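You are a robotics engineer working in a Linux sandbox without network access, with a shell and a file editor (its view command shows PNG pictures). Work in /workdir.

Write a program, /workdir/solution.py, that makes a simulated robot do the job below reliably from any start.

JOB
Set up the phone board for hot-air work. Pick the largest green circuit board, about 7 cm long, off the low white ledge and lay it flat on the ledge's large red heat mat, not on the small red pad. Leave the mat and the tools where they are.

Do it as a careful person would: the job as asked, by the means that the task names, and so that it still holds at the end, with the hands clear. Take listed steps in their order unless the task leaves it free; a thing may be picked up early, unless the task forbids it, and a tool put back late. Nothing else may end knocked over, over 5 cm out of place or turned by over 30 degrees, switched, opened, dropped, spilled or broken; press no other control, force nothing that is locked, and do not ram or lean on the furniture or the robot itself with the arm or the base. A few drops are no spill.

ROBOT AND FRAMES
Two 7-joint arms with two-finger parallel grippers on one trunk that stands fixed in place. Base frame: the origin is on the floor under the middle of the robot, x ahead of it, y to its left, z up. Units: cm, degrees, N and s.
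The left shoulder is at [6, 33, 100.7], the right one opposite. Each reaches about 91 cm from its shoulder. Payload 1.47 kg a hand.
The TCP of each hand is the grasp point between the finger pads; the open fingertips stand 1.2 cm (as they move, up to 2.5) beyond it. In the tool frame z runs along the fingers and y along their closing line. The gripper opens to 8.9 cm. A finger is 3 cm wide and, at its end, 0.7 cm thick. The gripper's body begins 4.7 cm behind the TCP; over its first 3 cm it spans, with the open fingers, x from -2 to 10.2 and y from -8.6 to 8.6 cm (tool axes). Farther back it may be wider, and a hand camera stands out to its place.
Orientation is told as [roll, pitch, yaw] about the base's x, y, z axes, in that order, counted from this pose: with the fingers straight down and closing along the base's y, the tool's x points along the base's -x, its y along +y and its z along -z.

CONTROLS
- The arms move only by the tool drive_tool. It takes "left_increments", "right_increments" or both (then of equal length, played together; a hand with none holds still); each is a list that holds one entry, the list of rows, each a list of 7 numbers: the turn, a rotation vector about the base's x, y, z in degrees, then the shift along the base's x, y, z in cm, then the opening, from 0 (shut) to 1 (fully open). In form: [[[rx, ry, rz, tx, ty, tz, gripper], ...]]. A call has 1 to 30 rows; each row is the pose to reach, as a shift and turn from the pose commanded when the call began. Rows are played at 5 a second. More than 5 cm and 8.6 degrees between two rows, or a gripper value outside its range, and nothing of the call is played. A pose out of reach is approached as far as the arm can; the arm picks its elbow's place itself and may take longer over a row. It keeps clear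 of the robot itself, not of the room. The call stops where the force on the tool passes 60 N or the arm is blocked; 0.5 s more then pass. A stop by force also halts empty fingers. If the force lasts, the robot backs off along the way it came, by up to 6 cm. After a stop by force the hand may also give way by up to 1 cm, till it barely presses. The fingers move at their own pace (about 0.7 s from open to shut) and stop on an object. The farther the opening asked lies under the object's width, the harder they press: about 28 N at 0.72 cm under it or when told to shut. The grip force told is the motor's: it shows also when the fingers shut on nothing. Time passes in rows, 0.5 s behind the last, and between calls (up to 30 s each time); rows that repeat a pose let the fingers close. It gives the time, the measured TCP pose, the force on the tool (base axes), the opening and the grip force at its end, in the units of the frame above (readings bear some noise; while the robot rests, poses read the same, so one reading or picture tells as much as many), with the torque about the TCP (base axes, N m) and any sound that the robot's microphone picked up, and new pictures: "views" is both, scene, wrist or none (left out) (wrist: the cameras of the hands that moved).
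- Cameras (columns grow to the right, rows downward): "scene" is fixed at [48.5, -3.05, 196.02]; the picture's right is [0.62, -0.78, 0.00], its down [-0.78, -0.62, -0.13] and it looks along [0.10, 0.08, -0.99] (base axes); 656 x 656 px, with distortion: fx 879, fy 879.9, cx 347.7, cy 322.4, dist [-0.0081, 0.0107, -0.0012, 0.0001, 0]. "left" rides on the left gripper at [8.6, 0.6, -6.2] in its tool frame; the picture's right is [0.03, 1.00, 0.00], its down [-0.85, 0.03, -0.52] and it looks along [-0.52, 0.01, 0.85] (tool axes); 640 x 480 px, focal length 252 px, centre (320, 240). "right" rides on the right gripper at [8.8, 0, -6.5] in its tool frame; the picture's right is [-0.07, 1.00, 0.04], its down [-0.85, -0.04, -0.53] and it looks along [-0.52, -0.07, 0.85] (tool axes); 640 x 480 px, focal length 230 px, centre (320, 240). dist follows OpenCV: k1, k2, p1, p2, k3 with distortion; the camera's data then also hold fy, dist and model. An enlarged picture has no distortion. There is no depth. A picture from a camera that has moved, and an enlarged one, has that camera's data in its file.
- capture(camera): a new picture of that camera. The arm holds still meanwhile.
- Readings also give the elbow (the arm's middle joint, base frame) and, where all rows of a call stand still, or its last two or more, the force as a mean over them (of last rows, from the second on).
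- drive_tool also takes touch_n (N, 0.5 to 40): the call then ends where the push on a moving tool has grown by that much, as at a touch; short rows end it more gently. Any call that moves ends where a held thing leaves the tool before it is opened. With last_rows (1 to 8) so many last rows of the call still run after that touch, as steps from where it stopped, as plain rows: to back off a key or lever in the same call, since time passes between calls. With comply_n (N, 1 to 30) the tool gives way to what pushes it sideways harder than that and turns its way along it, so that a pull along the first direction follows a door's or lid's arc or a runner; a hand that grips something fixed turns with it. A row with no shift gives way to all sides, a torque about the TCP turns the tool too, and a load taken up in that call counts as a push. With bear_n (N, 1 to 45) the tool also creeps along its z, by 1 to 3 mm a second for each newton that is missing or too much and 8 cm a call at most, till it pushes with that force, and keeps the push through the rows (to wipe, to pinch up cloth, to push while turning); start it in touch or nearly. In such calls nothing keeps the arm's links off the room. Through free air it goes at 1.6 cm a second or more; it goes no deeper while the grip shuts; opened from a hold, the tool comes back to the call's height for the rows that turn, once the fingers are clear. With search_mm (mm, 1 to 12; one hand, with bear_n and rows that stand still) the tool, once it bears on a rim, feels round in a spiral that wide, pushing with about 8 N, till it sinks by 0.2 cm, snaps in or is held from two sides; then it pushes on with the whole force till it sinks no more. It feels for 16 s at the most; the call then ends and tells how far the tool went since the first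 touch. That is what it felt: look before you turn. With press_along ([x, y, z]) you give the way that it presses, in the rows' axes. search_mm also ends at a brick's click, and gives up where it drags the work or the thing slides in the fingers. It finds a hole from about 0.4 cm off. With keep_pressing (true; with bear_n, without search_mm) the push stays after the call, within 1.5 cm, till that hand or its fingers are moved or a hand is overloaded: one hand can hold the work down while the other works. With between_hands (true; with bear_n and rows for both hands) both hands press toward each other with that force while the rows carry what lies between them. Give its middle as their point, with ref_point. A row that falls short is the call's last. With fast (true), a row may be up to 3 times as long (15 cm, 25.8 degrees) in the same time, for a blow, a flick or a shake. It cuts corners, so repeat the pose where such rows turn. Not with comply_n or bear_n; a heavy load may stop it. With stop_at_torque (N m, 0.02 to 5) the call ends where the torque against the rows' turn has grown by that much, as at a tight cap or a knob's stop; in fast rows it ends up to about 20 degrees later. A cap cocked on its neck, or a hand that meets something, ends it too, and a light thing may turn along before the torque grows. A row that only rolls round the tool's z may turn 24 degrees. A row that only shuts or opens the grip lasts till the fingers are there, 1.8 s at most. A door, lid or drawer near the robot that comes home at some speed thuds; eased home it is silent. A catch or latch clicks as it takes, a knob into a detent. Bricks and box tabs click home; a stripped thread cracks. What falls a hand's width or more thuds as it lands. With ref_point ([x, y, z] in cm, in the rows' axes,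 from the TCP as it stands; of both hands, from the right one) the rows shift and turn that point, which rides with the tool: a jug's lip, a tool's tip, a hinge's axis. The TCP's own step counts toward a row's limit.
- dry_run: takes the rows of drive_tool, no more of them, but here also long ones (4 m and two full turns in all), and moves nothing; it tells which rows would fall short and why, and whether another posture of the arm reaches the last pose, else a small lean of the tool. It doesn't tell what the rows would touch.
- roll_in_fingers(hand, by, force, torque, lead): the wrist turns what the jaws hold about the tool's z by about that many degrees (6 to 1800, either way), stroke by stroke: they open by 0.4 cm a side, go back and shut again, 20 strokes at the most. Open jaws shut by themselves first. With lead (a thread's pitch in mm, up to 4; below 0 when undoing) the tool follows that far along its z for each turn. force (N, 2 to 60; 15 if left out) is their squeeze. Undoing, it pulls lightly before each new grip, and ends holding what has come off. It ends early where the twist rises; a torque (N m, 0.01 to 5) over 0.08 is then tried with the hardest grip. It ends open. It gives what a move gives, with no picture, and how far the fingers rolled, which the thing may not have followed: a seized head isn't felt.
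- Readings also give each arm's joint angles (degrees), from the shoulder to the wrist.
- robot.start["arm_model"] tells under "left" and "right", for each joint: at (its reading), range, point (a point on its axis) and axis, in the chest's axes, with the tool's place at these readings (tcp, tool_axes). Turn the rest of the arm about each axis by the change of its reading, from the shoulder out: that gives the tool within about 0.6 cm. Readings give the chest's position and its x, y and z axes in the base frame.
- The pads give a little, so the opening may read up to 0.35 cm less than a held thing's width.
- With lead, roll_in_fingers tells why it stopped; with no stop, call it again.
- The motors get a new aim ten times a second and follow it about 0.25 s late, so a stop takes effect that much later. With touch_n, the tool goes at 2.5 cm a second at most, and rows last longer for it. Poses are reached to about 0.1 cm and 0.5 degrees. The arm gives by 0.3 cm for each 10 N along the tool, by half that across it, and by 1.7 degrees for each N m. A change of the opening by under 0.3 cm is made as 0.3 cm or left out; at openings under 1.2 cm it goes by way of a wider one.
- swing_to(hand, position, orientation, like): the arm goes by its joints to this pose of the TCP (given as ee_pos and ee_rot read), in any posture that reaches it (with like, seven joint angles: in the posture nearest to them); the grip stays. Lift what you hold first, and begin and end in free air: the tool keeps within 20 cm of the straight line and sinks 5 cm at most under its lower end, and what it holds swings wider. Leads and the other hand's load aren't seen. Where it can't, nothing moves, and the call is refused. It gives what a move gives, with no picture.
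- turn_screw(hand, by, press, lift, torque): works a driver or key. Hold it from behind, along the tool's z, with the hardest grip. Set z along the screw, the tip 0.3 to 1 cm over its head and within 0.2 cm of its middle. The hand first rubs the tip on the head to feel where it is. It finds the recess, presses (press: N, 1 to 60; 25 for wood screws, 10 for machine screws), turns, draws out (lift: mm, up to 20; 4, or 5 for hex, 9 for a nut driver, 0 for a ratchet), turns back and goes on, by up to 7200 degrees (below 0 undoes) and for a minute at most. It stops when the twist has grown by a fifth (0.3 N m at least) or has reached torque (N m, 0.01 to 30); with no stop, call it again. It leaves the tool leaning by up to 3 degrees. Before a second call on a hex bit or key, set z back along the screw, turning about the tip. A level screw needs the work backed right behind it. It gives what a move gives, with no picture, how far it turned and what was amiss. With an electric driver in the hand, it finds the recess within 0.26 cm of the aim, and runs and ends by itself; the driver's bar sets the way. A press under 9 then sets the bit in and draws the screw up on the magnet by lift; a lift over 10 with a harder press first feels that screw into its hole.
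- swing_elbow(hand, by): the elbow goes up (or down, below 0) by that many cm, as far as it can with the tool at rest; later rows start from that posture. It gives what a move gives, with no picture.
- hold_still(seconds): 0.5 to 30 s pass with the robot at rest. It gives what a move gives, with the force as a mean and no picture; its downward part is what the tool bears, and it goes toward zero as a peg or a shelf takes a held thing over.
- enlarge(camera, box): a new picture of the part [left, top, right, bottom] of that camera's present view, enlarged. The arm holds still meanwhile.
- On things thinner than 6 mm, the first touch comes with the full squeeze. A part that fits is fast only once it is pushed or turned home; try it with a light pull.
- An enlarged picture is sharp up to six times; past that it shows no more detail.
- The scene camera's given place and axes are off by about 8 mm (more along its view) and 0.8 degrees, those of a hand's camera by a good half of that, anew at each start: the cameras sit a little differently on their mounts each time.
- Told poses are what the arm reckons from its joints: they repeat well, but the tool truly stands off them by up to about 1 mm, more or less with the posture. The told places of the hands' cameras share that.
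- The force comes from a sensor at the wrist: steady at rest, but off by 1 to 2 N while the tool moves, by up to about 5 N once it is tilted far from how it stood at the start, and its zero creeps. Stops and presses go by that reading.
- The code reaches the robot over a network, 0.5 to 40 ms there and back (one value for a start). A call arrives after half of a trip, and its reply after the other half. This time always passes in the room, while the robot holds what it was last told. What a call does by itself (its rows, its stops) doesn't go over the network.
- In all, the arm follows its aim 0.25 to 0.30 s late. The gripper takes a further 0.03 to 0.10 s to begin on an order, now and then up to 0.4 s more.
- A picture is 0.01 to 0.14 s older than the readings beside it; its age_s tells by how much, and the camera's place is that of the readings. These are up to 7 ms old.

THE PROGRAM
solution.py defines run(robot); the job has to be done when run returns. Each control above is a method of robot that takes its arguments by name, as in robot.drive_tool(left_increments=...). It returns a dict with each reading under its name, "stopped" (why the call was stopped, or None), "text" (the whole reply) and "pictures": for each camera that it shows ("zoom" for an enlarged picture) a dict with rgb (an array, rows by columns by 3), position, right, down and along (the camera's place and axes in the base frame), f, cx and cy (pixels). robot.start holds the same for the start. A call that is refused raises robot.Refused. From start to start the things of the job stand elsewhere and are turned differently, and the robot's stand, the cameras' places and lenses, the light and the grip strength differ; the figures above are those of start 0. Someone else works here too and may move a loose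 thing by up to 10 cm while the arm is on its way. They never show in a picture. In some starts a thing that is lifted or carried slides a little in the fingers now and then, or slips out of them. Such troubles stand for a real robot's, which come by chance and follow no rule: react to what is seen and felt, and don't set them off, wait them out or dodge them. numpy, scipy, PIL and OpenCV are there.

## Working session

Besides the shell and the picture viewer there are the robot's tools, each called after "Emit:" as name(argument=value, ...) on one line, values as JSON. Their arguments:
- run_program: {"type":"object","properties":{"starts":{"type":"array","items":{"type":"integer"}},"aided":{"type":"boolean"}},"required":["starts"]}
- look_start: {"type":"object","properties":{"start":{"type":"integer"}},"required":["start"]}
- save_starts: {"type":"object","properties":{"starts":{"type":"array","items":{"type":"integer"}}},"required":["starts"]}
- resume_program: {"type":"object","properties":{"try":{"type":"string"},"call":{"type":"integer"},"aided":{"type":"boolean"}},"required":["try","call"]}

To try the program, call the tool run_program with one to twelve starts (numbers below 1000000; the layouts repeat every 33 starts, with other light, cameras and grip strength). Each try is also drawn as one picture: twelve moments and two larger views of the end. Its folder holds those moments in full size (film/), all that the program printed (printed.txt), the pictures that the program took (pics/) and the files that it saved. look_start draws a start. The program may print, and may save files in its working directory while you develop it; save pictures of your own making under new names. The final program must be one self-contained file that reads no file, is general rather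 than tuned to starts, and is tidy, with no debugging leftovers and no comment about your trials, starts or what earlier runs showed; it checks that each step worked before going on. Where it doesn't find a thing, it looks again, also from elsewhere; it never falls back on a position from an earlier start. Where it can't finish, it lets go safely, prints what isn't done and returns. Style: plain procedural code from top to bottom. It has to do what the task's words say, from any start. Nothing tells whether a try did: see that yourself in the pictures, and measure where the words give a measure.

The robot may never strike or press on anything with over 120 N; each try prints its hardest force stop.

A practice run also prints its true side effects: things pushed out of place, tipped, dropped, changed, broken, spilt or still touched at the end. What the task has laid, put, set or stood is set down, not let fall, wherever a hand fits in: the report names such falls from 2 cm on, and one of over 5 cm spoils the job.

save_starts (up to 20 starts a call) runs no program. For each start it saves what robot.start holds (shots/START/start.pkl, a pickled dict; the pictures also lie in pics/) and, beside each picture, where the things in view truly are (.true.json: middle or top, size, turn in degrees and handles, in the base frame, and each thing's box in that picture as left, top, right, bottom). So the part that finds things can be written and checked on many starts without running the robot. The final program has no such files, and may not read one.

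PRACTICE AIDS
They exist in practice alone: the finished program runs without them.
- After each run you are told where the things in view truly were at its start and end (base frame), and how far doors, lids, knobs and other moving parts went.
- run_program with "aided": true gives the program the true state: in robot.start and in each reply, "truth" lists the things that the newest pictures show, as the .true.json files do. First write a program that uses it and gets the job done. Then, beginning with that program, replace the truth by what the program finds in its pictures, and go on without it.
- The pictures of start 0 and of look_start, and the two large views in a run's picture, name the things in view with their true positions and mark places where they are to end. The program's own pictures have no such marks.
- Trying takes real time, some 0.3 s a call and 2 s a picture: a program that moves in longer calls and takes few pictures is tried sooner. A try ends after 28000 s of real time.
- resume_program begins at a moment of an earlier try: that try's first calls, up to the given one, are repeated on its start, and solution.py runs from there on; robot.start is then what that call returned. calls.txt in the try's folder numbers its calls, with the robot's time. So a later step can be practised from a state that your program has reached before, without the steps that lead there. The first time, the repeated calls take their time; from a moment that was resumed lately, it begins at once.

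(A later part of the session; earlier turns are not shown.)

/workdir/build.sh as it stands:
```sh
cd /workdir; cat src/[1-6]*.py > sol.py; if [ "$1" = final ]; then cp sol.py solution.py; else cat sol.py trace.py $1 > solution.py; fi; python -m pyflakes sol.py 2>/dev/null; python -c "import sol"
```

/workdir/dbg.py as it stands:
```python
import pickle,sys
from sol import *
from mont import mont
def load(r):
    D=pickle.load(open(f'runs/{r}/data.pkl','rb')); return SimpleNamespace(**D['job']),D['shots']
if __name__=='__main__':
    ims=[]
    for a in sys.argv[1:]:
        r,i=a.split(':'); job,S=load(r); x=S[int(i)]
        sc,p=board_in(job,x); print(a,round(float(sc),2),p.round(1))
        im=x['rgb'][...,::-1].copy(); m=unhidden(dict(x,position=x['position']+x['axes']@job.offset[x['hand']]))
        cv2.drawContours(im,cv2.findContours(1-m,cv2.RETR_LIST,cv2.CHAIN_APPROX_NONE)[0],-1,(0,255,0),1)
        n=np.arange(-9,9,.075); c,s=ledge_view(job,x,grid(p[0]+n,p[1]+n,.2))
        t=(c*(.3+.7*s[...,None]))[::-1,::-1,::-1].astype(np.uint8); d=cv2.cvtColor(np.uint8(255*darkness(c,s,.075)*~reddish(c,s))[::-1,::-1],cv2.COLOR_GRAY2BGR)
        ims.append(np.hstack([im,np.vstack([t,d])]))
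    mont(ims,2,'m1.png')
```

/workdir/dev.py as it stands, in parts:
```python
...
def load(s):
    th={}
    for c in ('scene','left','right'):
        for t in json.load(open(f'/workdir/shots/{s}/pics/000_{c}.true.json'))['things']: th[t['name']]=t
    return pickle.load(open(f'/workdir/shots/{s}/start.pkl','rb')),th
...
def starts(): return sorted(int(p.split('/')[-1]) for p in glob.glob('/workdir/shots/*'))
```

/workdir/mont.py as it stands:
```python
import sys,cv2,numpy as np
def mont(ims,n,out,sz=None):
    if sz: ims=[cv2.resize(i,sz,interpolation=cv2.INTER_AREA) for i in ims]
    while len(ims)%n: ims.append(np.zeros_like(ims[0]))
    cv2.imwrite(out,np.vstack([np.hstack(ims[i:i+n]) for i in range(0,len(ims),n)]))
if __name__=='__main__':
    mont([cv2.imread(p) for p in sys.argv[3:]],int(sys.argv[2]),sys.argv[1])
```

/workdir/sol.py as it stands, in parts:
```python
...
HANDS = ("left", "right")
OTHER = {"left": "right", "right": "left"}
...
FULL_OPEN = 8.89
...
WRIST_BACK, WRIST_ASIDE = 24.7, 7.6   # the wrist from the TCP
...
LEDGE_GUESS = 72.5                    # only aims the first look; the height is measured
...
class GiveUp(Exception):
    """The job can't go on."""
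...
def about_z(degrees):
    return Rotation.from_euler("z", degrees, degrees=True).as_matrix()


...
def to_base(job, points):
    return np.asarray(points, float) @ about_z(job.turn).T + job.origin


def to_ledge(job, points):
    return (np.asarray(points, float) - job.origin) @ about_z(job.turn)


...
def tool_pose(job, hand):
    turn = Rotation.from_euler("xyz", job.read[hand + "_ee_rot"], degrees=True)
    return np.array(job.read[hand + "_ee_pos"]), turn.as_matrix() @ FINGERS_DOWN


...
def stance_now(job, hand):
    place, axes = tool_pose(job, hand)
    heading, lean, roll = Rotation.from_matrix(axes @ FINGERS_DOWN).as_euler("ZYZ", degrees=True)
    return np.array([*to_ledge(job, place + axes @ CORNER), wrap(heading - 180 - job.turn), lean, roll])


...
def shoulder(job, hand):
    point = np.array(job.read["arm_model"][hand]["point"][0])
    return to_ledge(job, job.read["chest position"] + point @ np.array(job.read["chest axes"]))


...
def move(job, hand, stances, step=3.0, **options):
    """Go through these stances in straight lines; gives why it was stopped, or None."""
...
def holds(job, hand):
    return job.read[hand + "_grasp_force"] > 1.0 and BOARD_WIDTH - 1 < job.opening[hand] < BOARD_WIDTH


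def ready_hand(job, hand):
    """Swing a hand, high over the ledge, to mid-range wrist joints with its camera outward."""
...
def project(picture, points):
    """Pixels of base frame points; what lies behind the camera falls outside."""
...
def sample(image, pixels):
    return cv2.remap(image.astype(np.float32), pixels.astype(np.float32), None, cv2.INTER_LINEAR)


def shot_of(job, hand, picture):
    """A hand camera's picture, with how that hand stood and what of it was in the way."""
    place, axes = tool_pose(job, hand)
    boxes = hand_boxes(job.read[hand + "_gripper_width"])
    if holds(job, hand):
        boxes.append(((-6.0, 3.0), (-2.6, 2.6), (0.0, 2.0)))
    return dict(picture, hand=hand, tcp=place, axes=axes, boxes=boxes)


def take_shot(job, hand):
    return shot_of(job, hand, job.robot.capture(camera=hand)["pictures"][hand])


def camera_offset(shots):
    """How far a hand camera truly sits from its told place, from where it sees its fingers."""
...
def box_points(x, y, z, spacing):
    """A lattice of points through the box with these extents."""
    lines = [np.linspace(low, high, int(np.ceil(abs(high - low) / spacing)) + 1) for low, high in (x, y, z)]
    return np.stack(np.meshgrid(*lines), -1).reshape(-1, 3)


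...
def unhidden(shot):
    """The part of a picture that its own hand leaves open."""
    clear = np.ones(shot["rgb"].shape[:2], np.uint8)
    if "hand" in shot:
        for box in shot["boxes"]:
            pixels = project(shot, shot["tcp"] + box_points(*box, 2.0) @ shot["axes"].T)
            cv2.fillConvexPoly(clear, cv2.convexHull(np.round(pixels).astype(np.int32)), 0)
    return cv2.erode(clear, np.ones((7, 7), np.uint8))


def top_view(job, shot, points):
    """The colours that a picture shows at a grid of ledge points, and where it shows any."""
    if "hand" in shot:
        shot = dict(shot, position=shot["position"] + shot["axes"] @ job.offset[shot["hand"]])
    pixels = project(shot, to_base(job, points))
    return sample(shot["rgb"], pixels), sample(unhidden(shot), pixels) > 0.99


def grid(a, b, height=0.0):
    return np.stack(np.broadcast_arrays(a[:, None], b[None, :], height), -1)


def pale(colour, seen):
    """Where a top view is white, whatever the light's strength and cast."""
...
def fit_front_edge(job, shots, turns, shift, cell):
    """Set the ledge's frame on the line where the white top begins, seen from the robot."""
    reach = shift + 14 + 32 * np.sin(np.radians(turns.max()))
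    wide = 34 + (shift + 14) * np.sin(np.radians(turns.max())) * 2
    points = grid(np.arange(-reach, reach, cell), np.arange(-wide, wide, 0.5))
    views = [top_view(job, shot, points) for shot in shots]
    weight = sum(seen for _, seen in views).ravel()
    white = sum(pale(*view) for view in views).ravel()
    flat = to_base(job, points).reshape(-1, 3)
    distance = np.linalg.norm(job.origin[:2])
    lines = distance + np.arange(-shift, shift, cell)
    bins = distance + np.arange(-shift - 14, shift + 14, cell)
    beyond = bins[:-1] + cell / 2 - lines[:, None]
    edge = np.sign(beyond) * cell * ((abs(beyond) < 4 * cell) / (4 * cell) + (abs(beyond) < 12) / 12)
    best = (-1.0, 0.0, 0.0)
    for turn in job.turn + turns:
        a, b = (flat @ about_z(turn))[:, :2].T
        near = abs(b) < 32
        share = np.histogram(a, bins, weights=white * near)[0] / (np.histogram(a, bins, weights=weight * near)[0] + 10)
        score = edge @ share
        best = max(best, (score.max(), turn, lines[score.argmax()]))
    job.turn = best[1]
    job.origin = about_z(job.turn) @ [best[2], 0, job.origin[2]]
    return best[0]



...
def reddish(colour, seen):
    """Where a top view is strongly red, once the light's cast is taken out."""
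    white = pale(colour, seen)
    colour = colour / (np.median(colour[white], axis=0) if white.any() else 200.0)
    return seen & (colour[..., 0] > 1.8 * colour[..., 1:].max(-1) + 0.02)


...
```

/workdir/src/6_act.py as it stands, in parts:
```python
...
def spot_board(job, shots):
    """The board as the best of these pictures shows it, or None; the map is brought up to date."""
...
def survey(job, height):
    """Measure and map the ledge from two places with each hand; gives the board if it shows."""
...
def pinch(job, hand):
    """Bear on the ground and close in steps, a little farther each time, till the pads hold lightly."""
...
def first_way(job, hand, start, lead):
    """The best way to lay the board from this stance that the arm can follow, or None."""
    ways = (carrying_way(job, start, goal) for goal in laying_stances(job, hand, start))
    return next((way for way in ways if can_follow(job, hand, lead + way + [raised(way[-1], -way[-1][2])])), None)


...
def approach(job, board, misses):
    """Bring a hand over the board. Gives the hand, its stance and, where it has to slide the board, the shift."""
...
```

View /workdir/runs/016_start5/film.png

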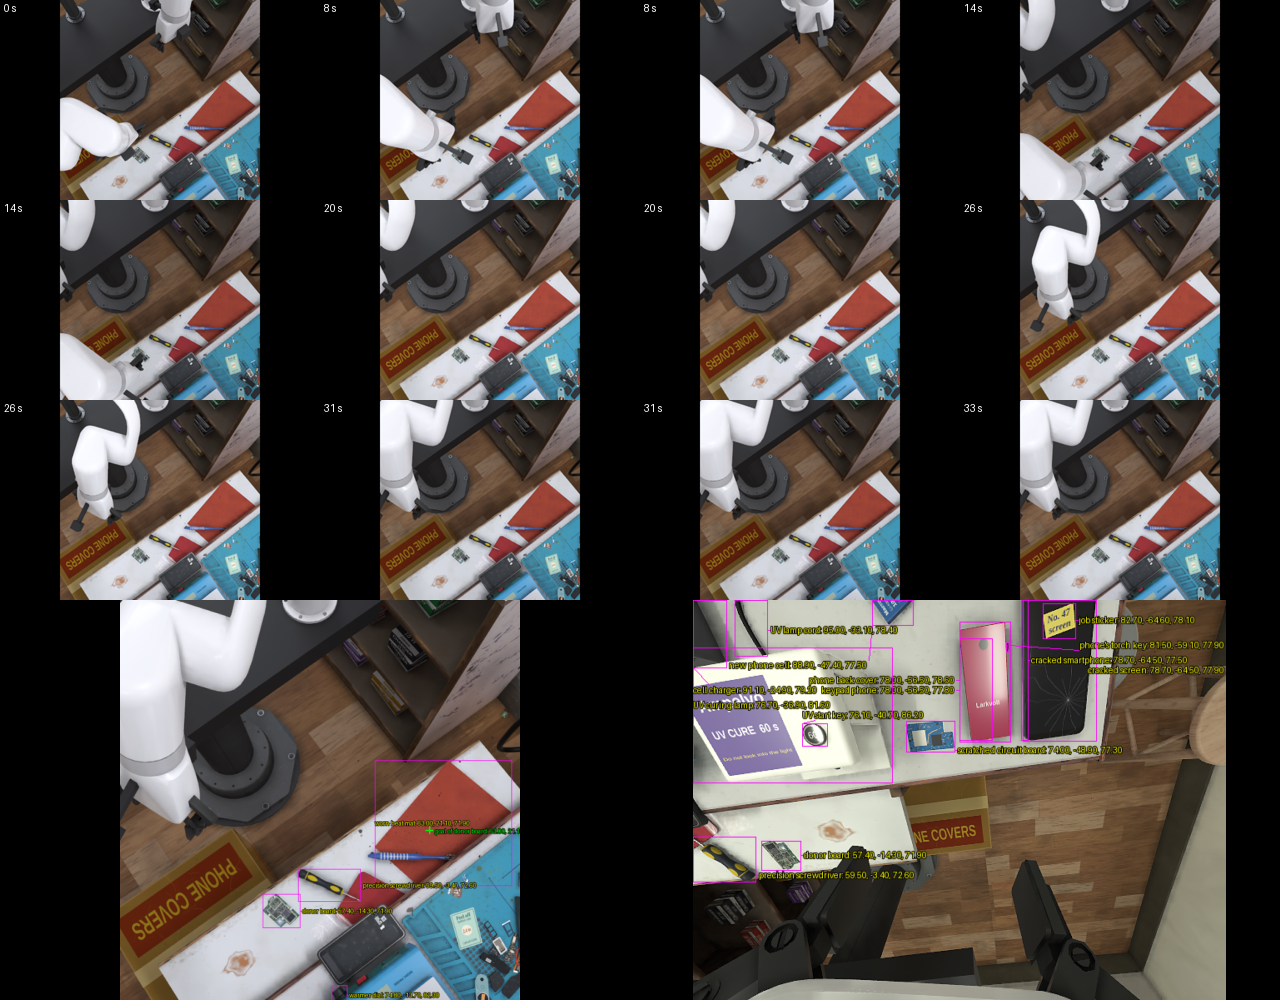

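```bash
cd /workdir && ls shots; cat dev.py | head -60; cat > t8.py <<'E'
import pickle,sys,glob,json
from sol import *
for s in sorted(int(x.split('/')[1]) for x in glob.glob('shots/*/start.pkl')):
    st=pickle.load(open(f'shots/{s}/start.pkl','rb'))
    job=SimpleNamespace(read=dict(st), turn=0.0, origin=np.array([55.0, 0.0, LEDGE_GUESS]),offset={hand: np.zeros(3) for hand in HANDS}, opening=dict.fromkeys(HANDS, FULL_OPEN),obstacles=[])
    P=st['pictures']; fs={h:shot_of(job,h,P[h]) for h in HANDS}
    sc=fit_front_edge(job,[P['scene'],*fs.values()],np.arange(-70.,71,2),30,.5)
    print(s,round(sc,2),job.turn,job.origin.round(1))
E
python t8.py
```

```text
0
1
10
11
12
13
14
15
16
17
18
19
2
3
4
5
6
7
8
9
import json,pickle,sys,glob,numpy as np,cv2
def load(s):
    th={}
    for c in ('scene','left','right'):
        for t in json.load(open(f'/workdir/shots/{s}/pics/000_{c}.true.json'))['things']: th[t['name']]=t
    return pickle.load(open(f'/workdir/shots/{s}/start.pkl','rb')),th
def bench(th):
    w=th['precision screwdriver']; a=np.radians(w['yaw']+151)
    R=np.array([[np.cos(a),-np.sin(a)],[np.sin(a),np.cos(a)]])
    return np.array(w['centre'][:2])-R@[-27.6,4.65],R,w['foot_top_z'][0]
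def project(p,P):
    d=np.asarray(P,float)-p['position']
    z=d@p['along']; x=d@p['right']/z; y=d@p['down']/z
    if 'dist' in p:
        k1,k2,p1,p2,k3=p['dist']; r=x*x+y*y; g=1+r*(k1+r*(k2+r*k3))
        x,y=x*g+2*p1*x*y+p2*(r+2*x*x),y*g+p1*(r+2*y*y)+2*p2*x*y
    return np.stack([p['f']*x+p['cx'],p.get('fy',p['f'])*y+p['cy']],-1)
def starts(): return sorted(int(p.split('/')[-1]) for p in glob.glob('/workdir/shots/*'))
0 1.14 6.0 [63.2  6.6 72.5]
1 1.18 4.0 [52.9  3.7 72.5]
2 1.14 0.0 [57.5  0.  72.5]
3 1.12 -6.0 [37.3 -3.9 72.5]
4 1.0 2.0 [47.   1.6 72.5]
5 1.04 -66.0 [ 11.4 -25.6  72.5]
6 1.44 -6.0 [62.7 -6.6 72.5]
7 1.3 42.0 [35.7 32.1 72.5]
8 1.2 0.0 [50.   0.  72.5]
9 1.27 4.0 [59.4  4.2 72.5]
10 1.23 2.0 [64.   2.2 72.5]
11 1.3 4.0 [63.3  4.4 72.5]
12 1.09 -4.0 [50.4 -3.5 72.5]
13 1.32 2.0 [59.5  2.1 72.5]
14 1.52 -2.0 [57.  -2.  72.5]
15 1.11 0.0 [48.   0.  72.5]
16 1.25 6.0 [59.7  6.3 72.5]
17 1.47 0.0 [61.   0.  72.5]
18 1.42 6.0 [50.7  5.3 72.5]
19 1.13 -4.0 [53.4 -3.7 72.5]
```

```bash
cd /workdir && cat > t8.py <<'E'
import pickle,sys,glob,json
from sol import *
import dev
from mont import mont
ims=[]
for s in dev.starts():
    st,th=dev.load(s)
    job=SimpleNamespace(read=dict(st), turn=0.0, origin=np.array([0, 0.0, LEDGE_GUESS]),offset={hand: np.zeros(3) for hand in HANDS}, opening=dict.fromkeys(HANDS, FULL_OPEN),obstacles=[])
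    P=st['pictures']; fs={h:shot_of(job,h,P[h]) for h in HANDS}
    pts=grid(np.arange(0,120,.5),np.arange(-70,70,.5))
    if s in (5,7,4,3):
      row=[]
      V=[top_view(job,x,pts) for x in [P['scene'],*fs.values()]]
      for c,sn in V: row.append((c*sn[...,None])[::-1,::-1,::-1].astype(np.uint8))
      w=sum(pale(*v) for v in V)/(sum(v[1] for v in V)+.01)
      row.append(cv2.cvtColor(np.uint8(255*w[::-1,::-1]),cv2.COLOR_GRAY2BGR))
      ims.append(np.hstack(row))
    print(s,round(th['precision screwdriver']['yaw']+151))
cv2.imwrite('m1.png',np.vstack(ims))
E
python t8.py | tr '\n' ';'
```

```text
0 6;1 5;2 1;3 -5;4 4;5 -2;6 -6;7 41;8 1;9 4;10 4;11 5;12 -4;13 4;14 -1;15 0;16 6;17 2;18 7;19 -4;
```

View /workdir/m1.png

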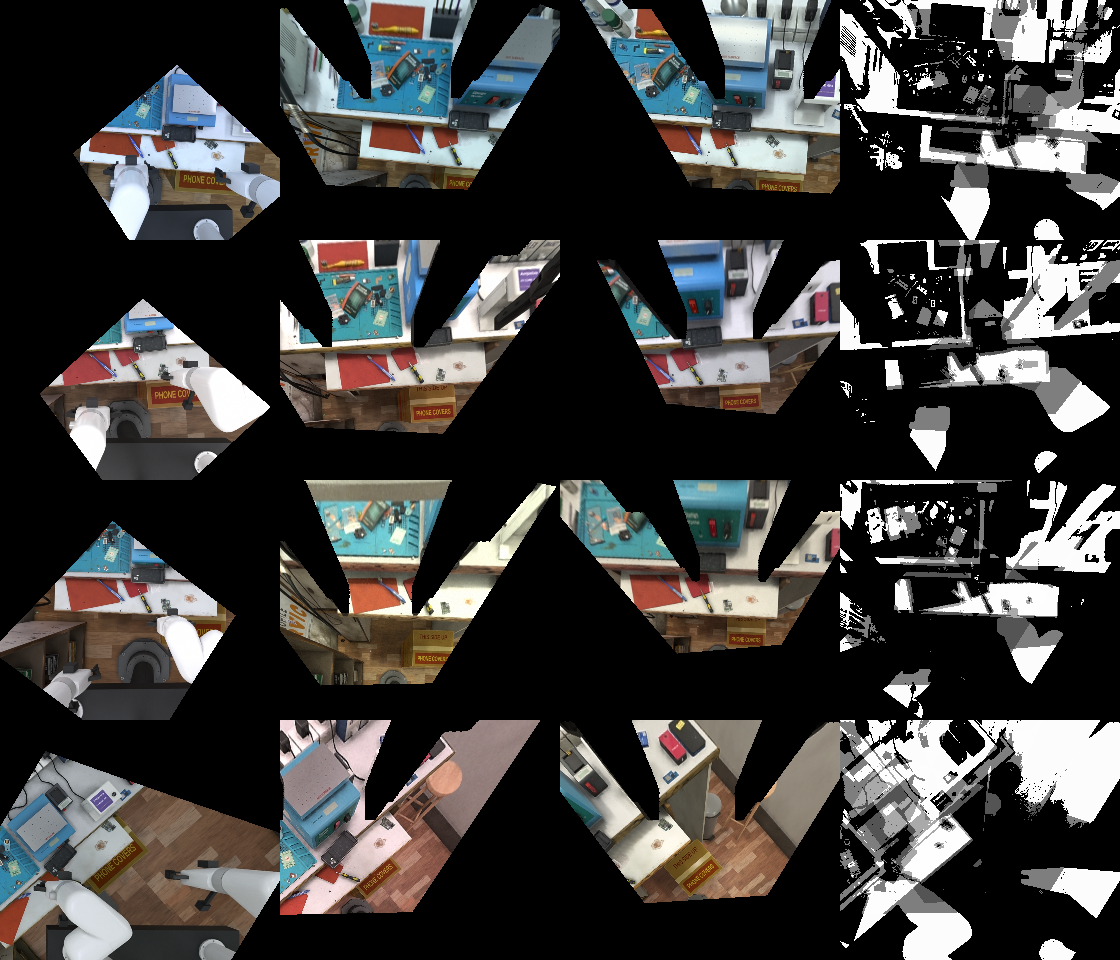

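```bash
cd /workdir && cat > t8.py <<'E'
import pickle,sys,glob,json
from sol import *
import sol
import dev
def arm_mask(job,pic):
    clear=np.ones(pic['rgb'].shape[:2],np.uint8)
    for hand in HANDS:
        place,axes=tool_pose(job,hand)
        j=[to_base(job,shoulder(job,hand)),np.array(job.read[hand+'_elbow']),place-WRIST_BACK*axes[:,2],place]
        for leg in zip(j,j[1:]):
            px=project(pic,(np.array(leg)[:,None]+box_points((-7,7),(-7,7),(0,0),14)).reshape(-1,3))
            cv2.fillConvexPoly(clear,cv2.convexHull(np.round(px).astype(np.int32)),0)
    return clear
def fit(job, shots, turns, shift, cell, mask, red):
    reach = shift + 14 + 32 * np.sin(np.radians(turns.max()))
    wide = 34 + (shift + 14) * np.sin(np.radians(turns.max())) * 2
    points = grid(np.arange(-reach, reach, cell), np.arange(-wide, wide, 0.5))
    views = [top_view(job, shot, points) for shot in shots]
    if mask: views[0]=(views[0][0],views[0][1]&(sample(arm_mask(job,shots[0]),project(shots[0],to_base(job,points)))>.99))
    weight = sum(seen for _, seen in views).ravel()
    white = sum(pale(*view) for view in views).ravel()
    if red: weight=weight-sum(reddish(*view) for view in views).ravel()*red
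    flat = to_base(job, points).reshape(-1, 3)
    distance = np.linalg.norm(job.origin[:2])
    lines = distance + np.arange(-shift, shift, cell)
    bins = distance + np.arange(-shift - 14, shift + 14, cell)
    beyond = bins[:-1] + cell / 2 - lines[:, None]
    edge = np.sign(beyond) * cell * ((abs(beyond) < 4 * cell) / (4 * cell) + (abs(beyond) < 12) / 12)
    S=[]
    for turn in job.turn + turns:
        a, b = (flat @ about_z(turn))[:, :2].T
        near = abs(b) < 32
        share = np.histogram(a, bins, weights=white * near)[0] / (np.histogram(a, bins, weights=weight * near)[0] + reg)
        S.append(edge @ share)
    return np.array(S),turns,lines
for s in dev.starts():
    st,th=dev.load(s)
    job=SimpleNamespace(read=dict(st), turn=0.0, origin=np.array([55, 0.0, LEDGE_GUESS]),offset={hand: np.zeros(3) for hand in HANDS}, opening=dict.fromkeys(HANDS, FULL_OPEN),obstacles=[])
    P=st['pictures']; fs={h:shot_of(job,h,P[h]) for h in HANDS}
    t=th['precision screwdriver']['yaw']+151; d=(np.array(th['precision screwdriver']['centre'])@about_z(t))[0]-6.3
    o=[]
    for mask,red,reg in((0,0,10),(1,0,10),(1,0,60),(1,0,150),(0,0,150)):
        S,T,L=fit(job,[P['scene'],*fs.values()],np.arange(-70.,71,2),30,.5,mask,red)
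        ok=(abs(T-t)<12)[:,None]&(abs(L-d)<6)
        o.append('%.2f/%.2f=%.2f'%(S[ok].max(),S[~ok].max(),S[~ok].max()/S[ok].max()))
    print(s,*o,sep='  ')
E
python t8.py
```

```text
0  1.14/0.79=0.69  1.28/0.61=0.47  1.11/0.52=0.47  0.90/0.42=0.46  0.82/0.41=0.50
1  1.18/0.81=0.69  1.30/0.73=0.57  1.10/0.62=0.56  0.87/0.48=0.55  0.82/0.52=0.63
2  1.14/0.64=0.57  1.18/0.62=0.53  1.03/0.54=0.52  0.84/0.43=0.51  0.83/0.43=0.52
3  1.12/0.56=0.50  1.39/0.67=0.48  1.19/0.56=0.47  0.95/0.43=0.45  0.81/0.35=0.43
4  1.00/0.85=0.86  1.07/0.66=0.62  0.93/0.57=0.62  0.75/0.46=0.62  0.72/0.50=0.70
5  1.03/1.04=1.01  1.17/0.66=0.56  1.02/0.54=0.53  0.82/0.42=0.52  0.75/0.40=0.53
6  1.44/0.70=0.49  1.52/0.76=0.50  1.31/0.64=0.49  1.06/0.50=0.48  1.04/0.49=0.47
7  1.30/0.65=0.50  1.53/0.80=0.52  1.28/0.66=0.52  0.99/0.53=0.54  0.91/0.43=0.47
8  1.20/0.77=0.65  1.35/0.72=0.53  1.16/0.60=0.52  0.91/0.47=0.52  0.85/0.50=0.60
9  1.27/0.71=0.56  1.27/0.72=0.56  1.12/0.62=0.55  0.93/0.51=0.54  0.93/0.51=0.54
10  1.23/0.61=0.50  1.23/0.61=0.50  1.07/0.53=0.50  0.86/0.43=0.50  0.86/0.43=0.50
11  1.30/0.82=0.63  1.30/0.82=0.63  1.15/0.58=0.50  0.96/0.46=0.48  0.96/0.46=0.48
12  1.09/0.91=0.84  1.08/0.64=0.59  0.96/0.44=0.46  0.79/0.35=0.44  0.79/0.41=0.52
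13  1.32/0.91=0.69  1.33/0.74=0.56  1.17/0.65=0.56  0.96/0.54=0.56  0.96/0.52=0.54
14  1.52/0.62=0.41  1.54/0.70=0.46  1.34/0.61=0.45  1.09/0.49=0.45  1.10/0.44=0.40
15  1.11/0.73=0.66  1.30/0.64=0.49  1.13/0.55=0.49  0.92/0.44=0.48  0.82/0.42=0.51
16  1.25/0.64=0.51  1.41/0.65=0.46  1.22/0.56=0.46  0.98/0.44=0.45  0.92/0.45=0.49
17  1.47/0.66=0.45  1.47/0.66=0.45  1.30/0.58=0.45  1.08/0.48=0.44  1.08/0.48=0.44
18  1.42/0.74=0.52  1.48/0.73=0.50  1.27/0.64=0.50  1.01/0.52=0.51  0.99/0.52=0.53
19  1.13/0.72=0.63  1.13/0.72=0.64  1.00/0.63=0.63  0.83/0.51=0.62  0.83/0.51=0.62
```

```bash
cd /workdir && cp -r src src_bak16 && python - <<'E'
import re
def sub(f,a,b):
    s=open(f).read(); assert s.count(a)==1,(f,a,s.count(a)); open(f,'w').write(s.replace(a,b))
f='src/3_see.py'
sub(f,'''    return dict(picture, hand=hand, tcp=place, axes=axes, boxes=boxes)
''','''    solids = [place + box_points(*box, 2.0) @ axes.T for box in boxes]
    return dict(picture, hand=hand, tcp=place, axes=axes, solids=solids)


def scene_shot(job, picture):
    """The fixed camera's picture, with the arms that were in the way."""
    solids = []
    for hand in HANDS:
        place, axes = tool_pose(job, hand)
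        joints = np.array([to_base(job, shoulder(job, hand)), job.read[hand + "_elbow"],
                           place - WRIST_BACK * axes[:, 2], place])
        corners = joints[:, None] + box_points(*[(-7, 7)] * 3, 14)
        solids += [np.vstack(link) for link in zip(corners, corners[1:])]
    return dict(picture, solids=solids)
''')
sub(f,'''    """The part of a picture that its own hand leaves open."""
    clear = np.ones(shot["rgb"].shape[:2], np.uint8)
    if "hand" in shot:
        for box in shot["boxes"]:
            pixels = project(shot, shot["tcp"] + box_points(*box, 2.0) @ shot["axes"].T)
            cv2.fillConvexPoly(clear, cv2.convexHull(np.round(pixels).astype(np.int32)), 0)
''','''    """The part of a picture that the robot leaves open."""
    clear = np.ones(shot["rgb"].shape[:2], np.uint8)
    for solid in shot["solids"]:
        cv2.fillConvexPoly(clear, cv2.convexHull(np.round(project(shot, solid)).astype(np.int32)), 0)
''')
sub(f,"weight * near)[0] + 10)","weight * near)[0] + 60)")
sub(f,"    job.origin = about_z(job.turn) @ [best[2], 0, job.origin[2]]\n    return best[0]\n","    job.origin = about_z(job.turn) @ [best[2], 0, job.origin[2]]\n")
sub('dbg.py',"return SimpleNamespace","[x.setdefault('solids',[x['tcp']+box_points(*b,2.)@x['axes'].T for b in x.get('boxes',[])]) for x in D['shots']]; return SimpleNamespace")
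E
sh build.sh; cat > t9.py <<'E'
from sol import *
import dev
for s in dev.starts():
    st,th=dev.load(s)
    job=SimpleNamespace(read=dict(st), turn=0.0, origin=np.array([55, 0.0, LEDGE_GUESS]),offset={hand: np.zeros(3) for hand in HANDS}, opening=dict.fromkeys(HANDS, FULL_OPEN),obstacles=[])
    P=st['pictures']; fs={h:shot_of(job,h,P[h]) for h in HANDS}
    fit_front_edge(job,[scene_shot(job,P['scene']),*fs.values()],np.arange(-70.,71,2),30,.5)
    b=th['donor board']
    print(s,job.turn,round(np.linalg.norm(job.origin[:2])),to_ledge(job,b['centre']).round(1),round(b['yaw']-job.turn),'sd',to_ledge(job,th['precision screwdriver']['centre']).round(1)[:2], b.get('size'))
E
python t9.py; grep -h 'board_in\|approach' runs/016_start{0,1,4,6,9}/log.txt | cut -c1-130
```

```text
0 6.0 63 [  5.1 -18.8  -0.2] 15 sd [ 6.2 -7.2] [6.8, 4.3, 0.4]
1 4.0 53 [ 4.  -9.2  0.6] -5 sd [6.7 4.5] [6.8, 4.3, 0.4]
2 0.0 58 [ 3.4 -9.4  0.5] 1 sd [5.9 2.5] [6.8, 4.3, 0.4]
3 -6.0 37 [ 14.9 -31.    0.8] -123 sd [  7.  -11.6] [6.8, 4.3, 0.4]
4 2.0 47 [  5.1 -13.6   0.2] -14 sd [ 6.8 -0.1] [6.8, 4.3, 0.4]
5 -4.0 53 [  5.8 -10.3  -0.6] 14 sd [7.1 0.8] [6.8, 4.3, 0.4]
6 -6.0 63 [ 5.3 -7.6 -0.1] -3 sd [6.6 2.6] [6.8, 4.3, 0.4]
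7 40.0 49 [ 13.3 -30.1   1.2] -165 sd [6.3 1.8] [6.8, 4.3, 0.4]
8 0.0 50 [ 13.5 -26.8  -0.1] -103 sd [ 6.5 -5.4] [6.8, 4.3, 0.4]
9 4.0 60 [  4.8 -10.1   0.3] -9 sd [ 6.4 -0.3] [6.8, 4.3, 0.4]
10 2.0 64 [  6.1 -15.5  -0.5] 8 sd [ 7.4 -1.9] [6.8, 4.3, 0.4]
11 4.0 64 [  5.  -12.1  -0.2] -8 sd [ 6.6 -0.8] [6.8, 4.3, 0.4]
12 -4.0 51 [  3.8 -25.7  -0.3] -6 sd [  6.4 -12.9] [6.8, 4.3, 0.4]
13 2.0 60 [ 11.9 -33.8  -0.1] -176 sd [ 6.6 -4.5] [6.8, 4.3, 0.4]
14 -2.0 57 [ 5.5 -9.  -0.4] 13 sd [7.  4.9] [6.8, 4.3, 0.4]
15 0.0 48 [  4.6 -21.    1.2] 17 sd [ 5.9 -7.9] [6.8, 4.3, 0.4]
16 6.0 60 [  5.4 -13.5   0.4] 5 sd [ 6.5 -3.2] [6.8, 4.3, 0.4]
17 0.0 61 [ 6.  -9.5 -0.2] 8 sd [7.  3.1] [6.8, 4.3, 0.4]
18 6.0 51 [ 12.8 -38.8   1. ] 148 sd [ 6.  -7.7] [6.8, 4.3, 0.4]
19 -4.0 53 [  6.3 -23.8   0. ] -168 sd [ 6.9 -3.7] [6.8, 4.3, 0.4]
 32.7 approach [5.2, -17.4, 15.0] 0 -> (left [5.2, -17.4, 0.0, 15.0, 36.0, 0.0] None) 
 32.7 board_in  -> (0.87 [5.3, -17.9, 13.5]) shot 4
 57.1 board_in  -> (0.91 [9.0, 22.0, 12.0]) shot 6
 60.3 board_in  -> (0.90 [8.9, 22.0, 12.0]) shot 7
 34.5 approach [3.5, -9.3, -6.0] 0 -> (left [3.5, -9.3, 0.0, -6.0, 28.0, 0.0] None) 
 34.5 board_in  -> (0.82 [4.0, -15.1, -9.0]) shot 4
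 37.7 approach [4.0, -15.1, -9.0] 0 -> (left [4.0, -15.1, 0.0, -9.0, 28.0, 0.0] None) 
 37.7 board_in  -> (0.86 [4.1, -15.3, -6.0]) shot 5
 60.9 board_in  -> (0.23 [17.3, 29.4, 51.0]) shot 6
 67.8 board_in  -> (0.91 [4.0, -15.1, -6.0]) shot 7
 77.7 approach [4.0, -15.1, -6.0] 0 -> (left [4.0, -15.1, 0.0, -6.0, 28.0, 0.0] None) 
 77.7 board_in  -> (0.85 [4.1, -15.2, -6.0]) shot 8
 90.6 board_in  -> (0.85 [4.1, -15.2, -6.0]) shot 9
 92.8 approach [4.1, -15.2, -6.0] 1 -> (left [4.1, -15.2, 0.0, -6.0, 32.0, 0.0] None) 
 92.8 board_in  -> (0.85 [4.1, -15.2, -6.0]) shot 10
125.5 board_in  -> (0.89 [8.9, 34.7, -10.5]) shot 12
128.7 board_in  -> (0.84 [9.0, 34.9, -10.5]) shot 13
 34.0 approach [4.4, -14.3, -15.0] 0 -> (left [4.4, -14.3, 0.0, -15.0, 28.0, 0.0] None) 
 34.0 board_in  -> (0.88 [4.3, -14.6, -16.5]) shot 4
 58.0 board_in  -> (0.90 [7.9, 29.2, -39.0]) shot 6
 62.0 board_in  -> (0.85 [8.0, 29.3, -40.5]) shot 7
 31.2 approach [5.2, -6.5, -3.0] 0 -> (left [5.2, -6.5, 0.0, -3.0, 28.0, 0.0] None) 
 31.2 board_in  -> (0.88 [5.3, -6.7, -3.0]) shot 4
 54.4 board_in  -> (0.90 [8.9, 32.0, 0.0]) shot 6
 57.6 board_in  -> (0.88 [9.0, 31.9, 0.0]) shot 7
 32.8 approach [5.1, -9.3, -9.0] 0 -> (left [5.1, -9.3, 0.0, -9.0, 28.0, 0.0] None) 
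 32.8 board_in  -> (0.89 [5.1, -9.0, -9.0]) shot 4
 56.9 board_in  -> (0.21 [4.4, 12.6, 30.0]) shot 5
 64.0 board_in  -> (0.87 [5.0, -9.3, -9.0]) shot 6
 73.4 approach [5.0, -9.3, -9.0] 0 -> (left [5.0, -9.3, 0.0, -9.0, 28.0, 0.0] None) 
 73.4 board_in  -> (0.89 [5.1, -9.0, -9.0]) shot 7
 97.3 board_in  -> (0.90 [8.9, 27.7, -9.0]) shot 9
100.6 board_in  -> (0.83 [8.6, 27.7, -10.5]) shot 10
```

```bash
cd /workdir && sed -n 1,40p runs/016_start9/log.txt | cut -c1-170; grep -h ' carry ' runs/01[2-6]*/log.txt | awk '{print $(NF-2),$NF}' | sort | uniq -c
```

```text
 19.9 survey 26 -> [5.1, -9.3, -9.0] z 72.70 turn 3.0 ends [-36.25  45.75] bench 16.6
 32.8 approach [5.1, -9.3, -9.0] 0 -> (left [5.1, -9.3, 0.0, -9.0, 28.0, 0.0] None) 
 32.8 board_in  -> (0.89 [5.1, -9.0, -9.0]) shot 4
 38.0 drive left -> : the force on the tool chan w 5.80/5.80 f 0.1 at [5.15, -9.02, -0.2] F [0. 0. 1.]
 41.9 drive left -> None w 4.27/4.37 f 0.0 at [5.2, -9.04, 0.01] F [-0.  0.  6.]
 46.0 drive left -> None w 4.24/4.16 f 9.8 at [5.19, -9.08, 0.03] F [-1.  0.  6.]
 46.0 pinch left -> True 
 53.4 carry left [4][9.0, 27.8, 2.8, -10.0, 28.0, 0.0] -> False f 0.0
 56.9 board_in  -> (0.21 [4.4, 12.6, 30.0]) shot 5
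 64.0 board_in  -> (0.87 [5.0, -9.3, -9.0]) shot 6
 64.0 search -9.30 -> [5.0, -9.3, -9.0] 
 73.4 approach [5.0, -9.3, -9.0] 0 -> (left [5.0, -9.3, 0.0, -9.0, 28.0, 0.0] None) 
 73.4 board_in  -> (0.89 [5.1, -9.0, -9.0]) shot 7
 78.6 drive left -> : the force on the tool chan w 5.80/5.80 f 0.1 at [5.15, -9.03, -0.17] F [0. 1. 0.]
 82.6 drive left -> None w 4.27/4.16 f 6.7 at [5.15, -9.2, 0.02] F [-1.  0.  7.]
 82.6 pinch left -> True 
 89.9 carry left [4][9.0, 27.8, 2.8, -10.0, 28.0, 0.0] -> True f 4.9
 89.9 lies_on_mat [9.0, 27.8, -10.0] -> True 
 93.8 drive left -> : the force on the tool chan w 4.15/4.12 f 4.9 at [8.98, 27.77, 0.2] F [0. 0. 0.]
 97.3 board_in  -> (0.90 [8.9, 27.7, -9.0]) shot 9
 97.3 lies_on_mat [8.9, 27.7, -9.0] -> True 
100.6 board_in  -> (0.83 [8.6, 27.7, -10.5]) shot 10
100.6 lies_on_mat [8.6, 27.7, -10.5] -> True 
      3 False 0.0
      1 False 0.1
      1 True 3.8
      1 True 4.3
      1 True 4.5
      1 True 4.7
      2 True 4.9
      2 True 5.1
      2 True 5.6
      1 True 6.1
      1 True 6.6
```

```bash
cd /workdir && cat > ed.py <<'E'
def sub(f,a,b):
    f=[x for x in __import__('glob').glob('/workdir/src/%d_*.py'%f)][0] if isinstance(f,int) else f
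    s=open(f).read(); assert s.count(a)==1,(f,a,s.count(a)); open(f,'w').write(s.replace(a,b))
E
python - <<'E'
from ed import sub
sub(6,'''    return not move(job, hand, way[:1], step=0.4) and not move(job, hand, way[1:], step=2.0) and holds(job, hand)
''','''    return all(not move(job, hand, part, step) and holds(job, hand) for part, step in ((way[:1], 0.4), (way[1:], 2.0)))
''')
sub(5,"merit - 0.004 * abs(heading - pinch[3]))","merit - 0.003 * abs(heading - pinch[3]) - 0.004 * abs(heading))")
sub(5,'''def best_of(''','''def handiest(job, place):
    """The hands, the one that has this place at the easier distance first."""
    return sorted(HANDS, key=lambda hand: abs(np.linalg.norm(place[:2] - shoulder(job, hand)[:2]) - 58))


def best_of(''')
sub(6,"hand = min(HANDS, key=lambda hand: abs(np.linalg.norm((eye - shoulder(job, hand))[:2]) - 58))","hand = handiest(job, eye)[0]")
sub(6,'''    """Bring a hand over the board. Gives the hand, its stance and, where it has to slide the board, the shift."""
    hands = (job.near_hand, OTHER[job.near_hand])
    for hand in hands if misses % 4 < 3 else ():''','''    """Bring a hand over the board. Gives the hand, its stance and the shift, if it is to slide the board; or None."""
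    for hand in (job.near_hand, OTHER[job.near_hand]) if misses % 4 < 3 else ():''')
sub(6,"    for hand in hands if shift is not None else ():","    for hand in handiest(job, board) if shift is not None else ():")
sub(6,'''    raise GiveUp("neither hand gets at the board where it lies")''','''    return None''')
sub(6,'''    way = first_way(job, hand, stance, [stance])
    if way is None:
        raise GiveUp("the %s hand reaches no clear place to lay the board" % hand)
''','''    way = first_way(job, hand, stance, [stance])
    if way is None:
        return
''')
sub(6,'''    pictures = job.robot.start["pictures"]
    job.first_shots = {hand: shot_of(job, hand, pictures[hand]) for hand in HANDS}
    fit_front_edge(job, [pictures["scene"], *job.first_shots.values()], np.arange(-70.0, 71, 2), 30, 0.5)
    for hand in HANDS:
        ready_hand(job, hand)
    try:
        board = survey(job, 26)
    except GiveUp:
        board = survey(job, 36)

    misses, last_b = 0, 0.0
    for _ in range(30):
''','''    pictures = job.robot.start["pictures"]
    job.overview = [scene_shot(job, pictures["scene"])] + [shot_of(job, hand, pictures[hand]) for hand in HANDS]
    for hand in HANDS:
        ready_hand(job, hand)
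    try:
        board = survey(job, 26)
    except GiveUp:
        job.overview.append(scene_shot(job, job.robot.capture(camera="scene")["pictures"]["scene"]))
        board = survey(job, 36)

    misses, last_b = 0, 0.0
    for _ in range(40):
''')
sub(6,'''        hand, stance, shift = approach(job, board, misses)
''','''        plan = approach(job, board, misses)
        if plan is None:
            if misses >= 8:
                raise GiveUp("neither hand gets at the board where it lies")
            board, misses = None, misses + 1
            continue
        hand, stance, shift = plan
''')
sub(6,'''        board = spot_board(job, [take_shot(job, hand)])
        moved =''','''        board, last_b = spot_board(job, [take_shot(job, hand)]), stance_now(job, hand)[1]
        moved =''')
sub(6,'''    pairs = []
    for hand in HANDS:
        pair = []''','''    job.turn, job.origin = 0.0, np.array(LEDGE_GUESS)
    fit_front_edge(job, job.overview, np.arange(-70.0, 71, 2), 30, 0.5)
    pairs = []
    for hand in HANDS:
        pair = []''')
sub(6,'''        job.offset[hand] = camera_offset(pair + [job.first_shots[hand]])
''','''        job.overview += pair
        job.offset[hand] = camera_offset([shot for shot in job.overview if shot.get("hand") == hand])
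''')
sub(6,"origin=np.array([55.0, 0.0, LEDGE_GUESS])","origin=np.array(LEDGE_GUESS)")
sub(1,"LEDGE_GUESS = 72.5                    # only aims the first look; the height is measured","LEDGE_GUESS = (55.0, 0.0, 72.5)       # only aims the first look; the ledge is then measured")
E
sh build.sh; tail -62 src/6_act.py
```

```text
def lay_board_on_mat(job):
    pictures = job.robot.start["pictures"]
    job.overview = [scene_shot(job, pictures["scene"])] + [shot_of(job, hand, pictures[hand]) for hand in HANDS]
    for hand in HANDS:
        ready_hand(job, hand)
    try:
        board = survey(job, 26)
    except GiveUp:
        job.overview.append(scene_shot(job, job.robot.capture(camera="scene")["pictures"]["scene"]))
        board = survey(job, 36)

    misses, last_b = 0, 0.0
    for _ in range(40):
        if board is None:
            board = search(job, last_b)
        last_b = board[1]
        if lies_on_mat(job, board):
            eye = np.array([LANE, min(last_b, job.ends[1] - 10), 28])
            go_to_first(job, job.near_hand, look_stances(job, job.near_hand, eye, (20, 10, 30, 40)))
            board = spot_board(job, [take_shot(job, job.near_hand)])
            if board is not None and lies_on_mat(job, board):
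                return
            continue

        plan = approach(job, board, misses)
        if plan is None:
            if misses >= 8:
                raise GiveUp("neither hand gets at the board where it lies")
            board, misses = None, misses + 1
            continue
        hand, stance, shift = plan
        aimed_at, board = board, spot_board(job, [take_shot(job, hand)])
        if board is None and shift is not None:
            board = aimed_at
        if board is None:
            continue
        off = np.array([*(board - aimed_at)[:2], 0, wrap(2 * (board[2] - aimed_at[2])) / 2, 0, 0])
        if np.linalg.norm(off[:2]) > 0.6 or abs(off[3]) > 7:
            continue

        if shift is None:
            pick_and_lay(job, hand, stance + off)
        else:
            slide(job, hand, stance, shift)
        board, last_b = spot_board(job, [take_shot(job, hand)]), stance_now(job, hand)[1]
        moved = board is None or np.linalg.norm((board - aimed_at)[:2]) > 1.5
        misses = 0 if moved else misses + 1
    raise GiveUp("the board kept slipping from the fingers")


def run(robot):
    job = SimpleNamespace(robot=robot, read=dict(robot.start), turn=0.0, origin=np.array(LEDGE_GUESS),
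                          offset={hand: np.zeros(3) for hand in HANDS}, opening=dict.fromkeys(HANDS, FULL_OPEN),
                          obstacles=[])
    try:
        lay_board_on_mat(job)
        print("The board lies flat on the large red mat.")
    except (GiveUp, robot.Refused) as reason:
        print("Not done: the board isn't laid on the mat, because %s." % reason)
        for hand in HANDS:
            if to_ledge(job, tool_pose(job, hand)[0])[2] < TRAVEL:
                let_go(job, hand)
```

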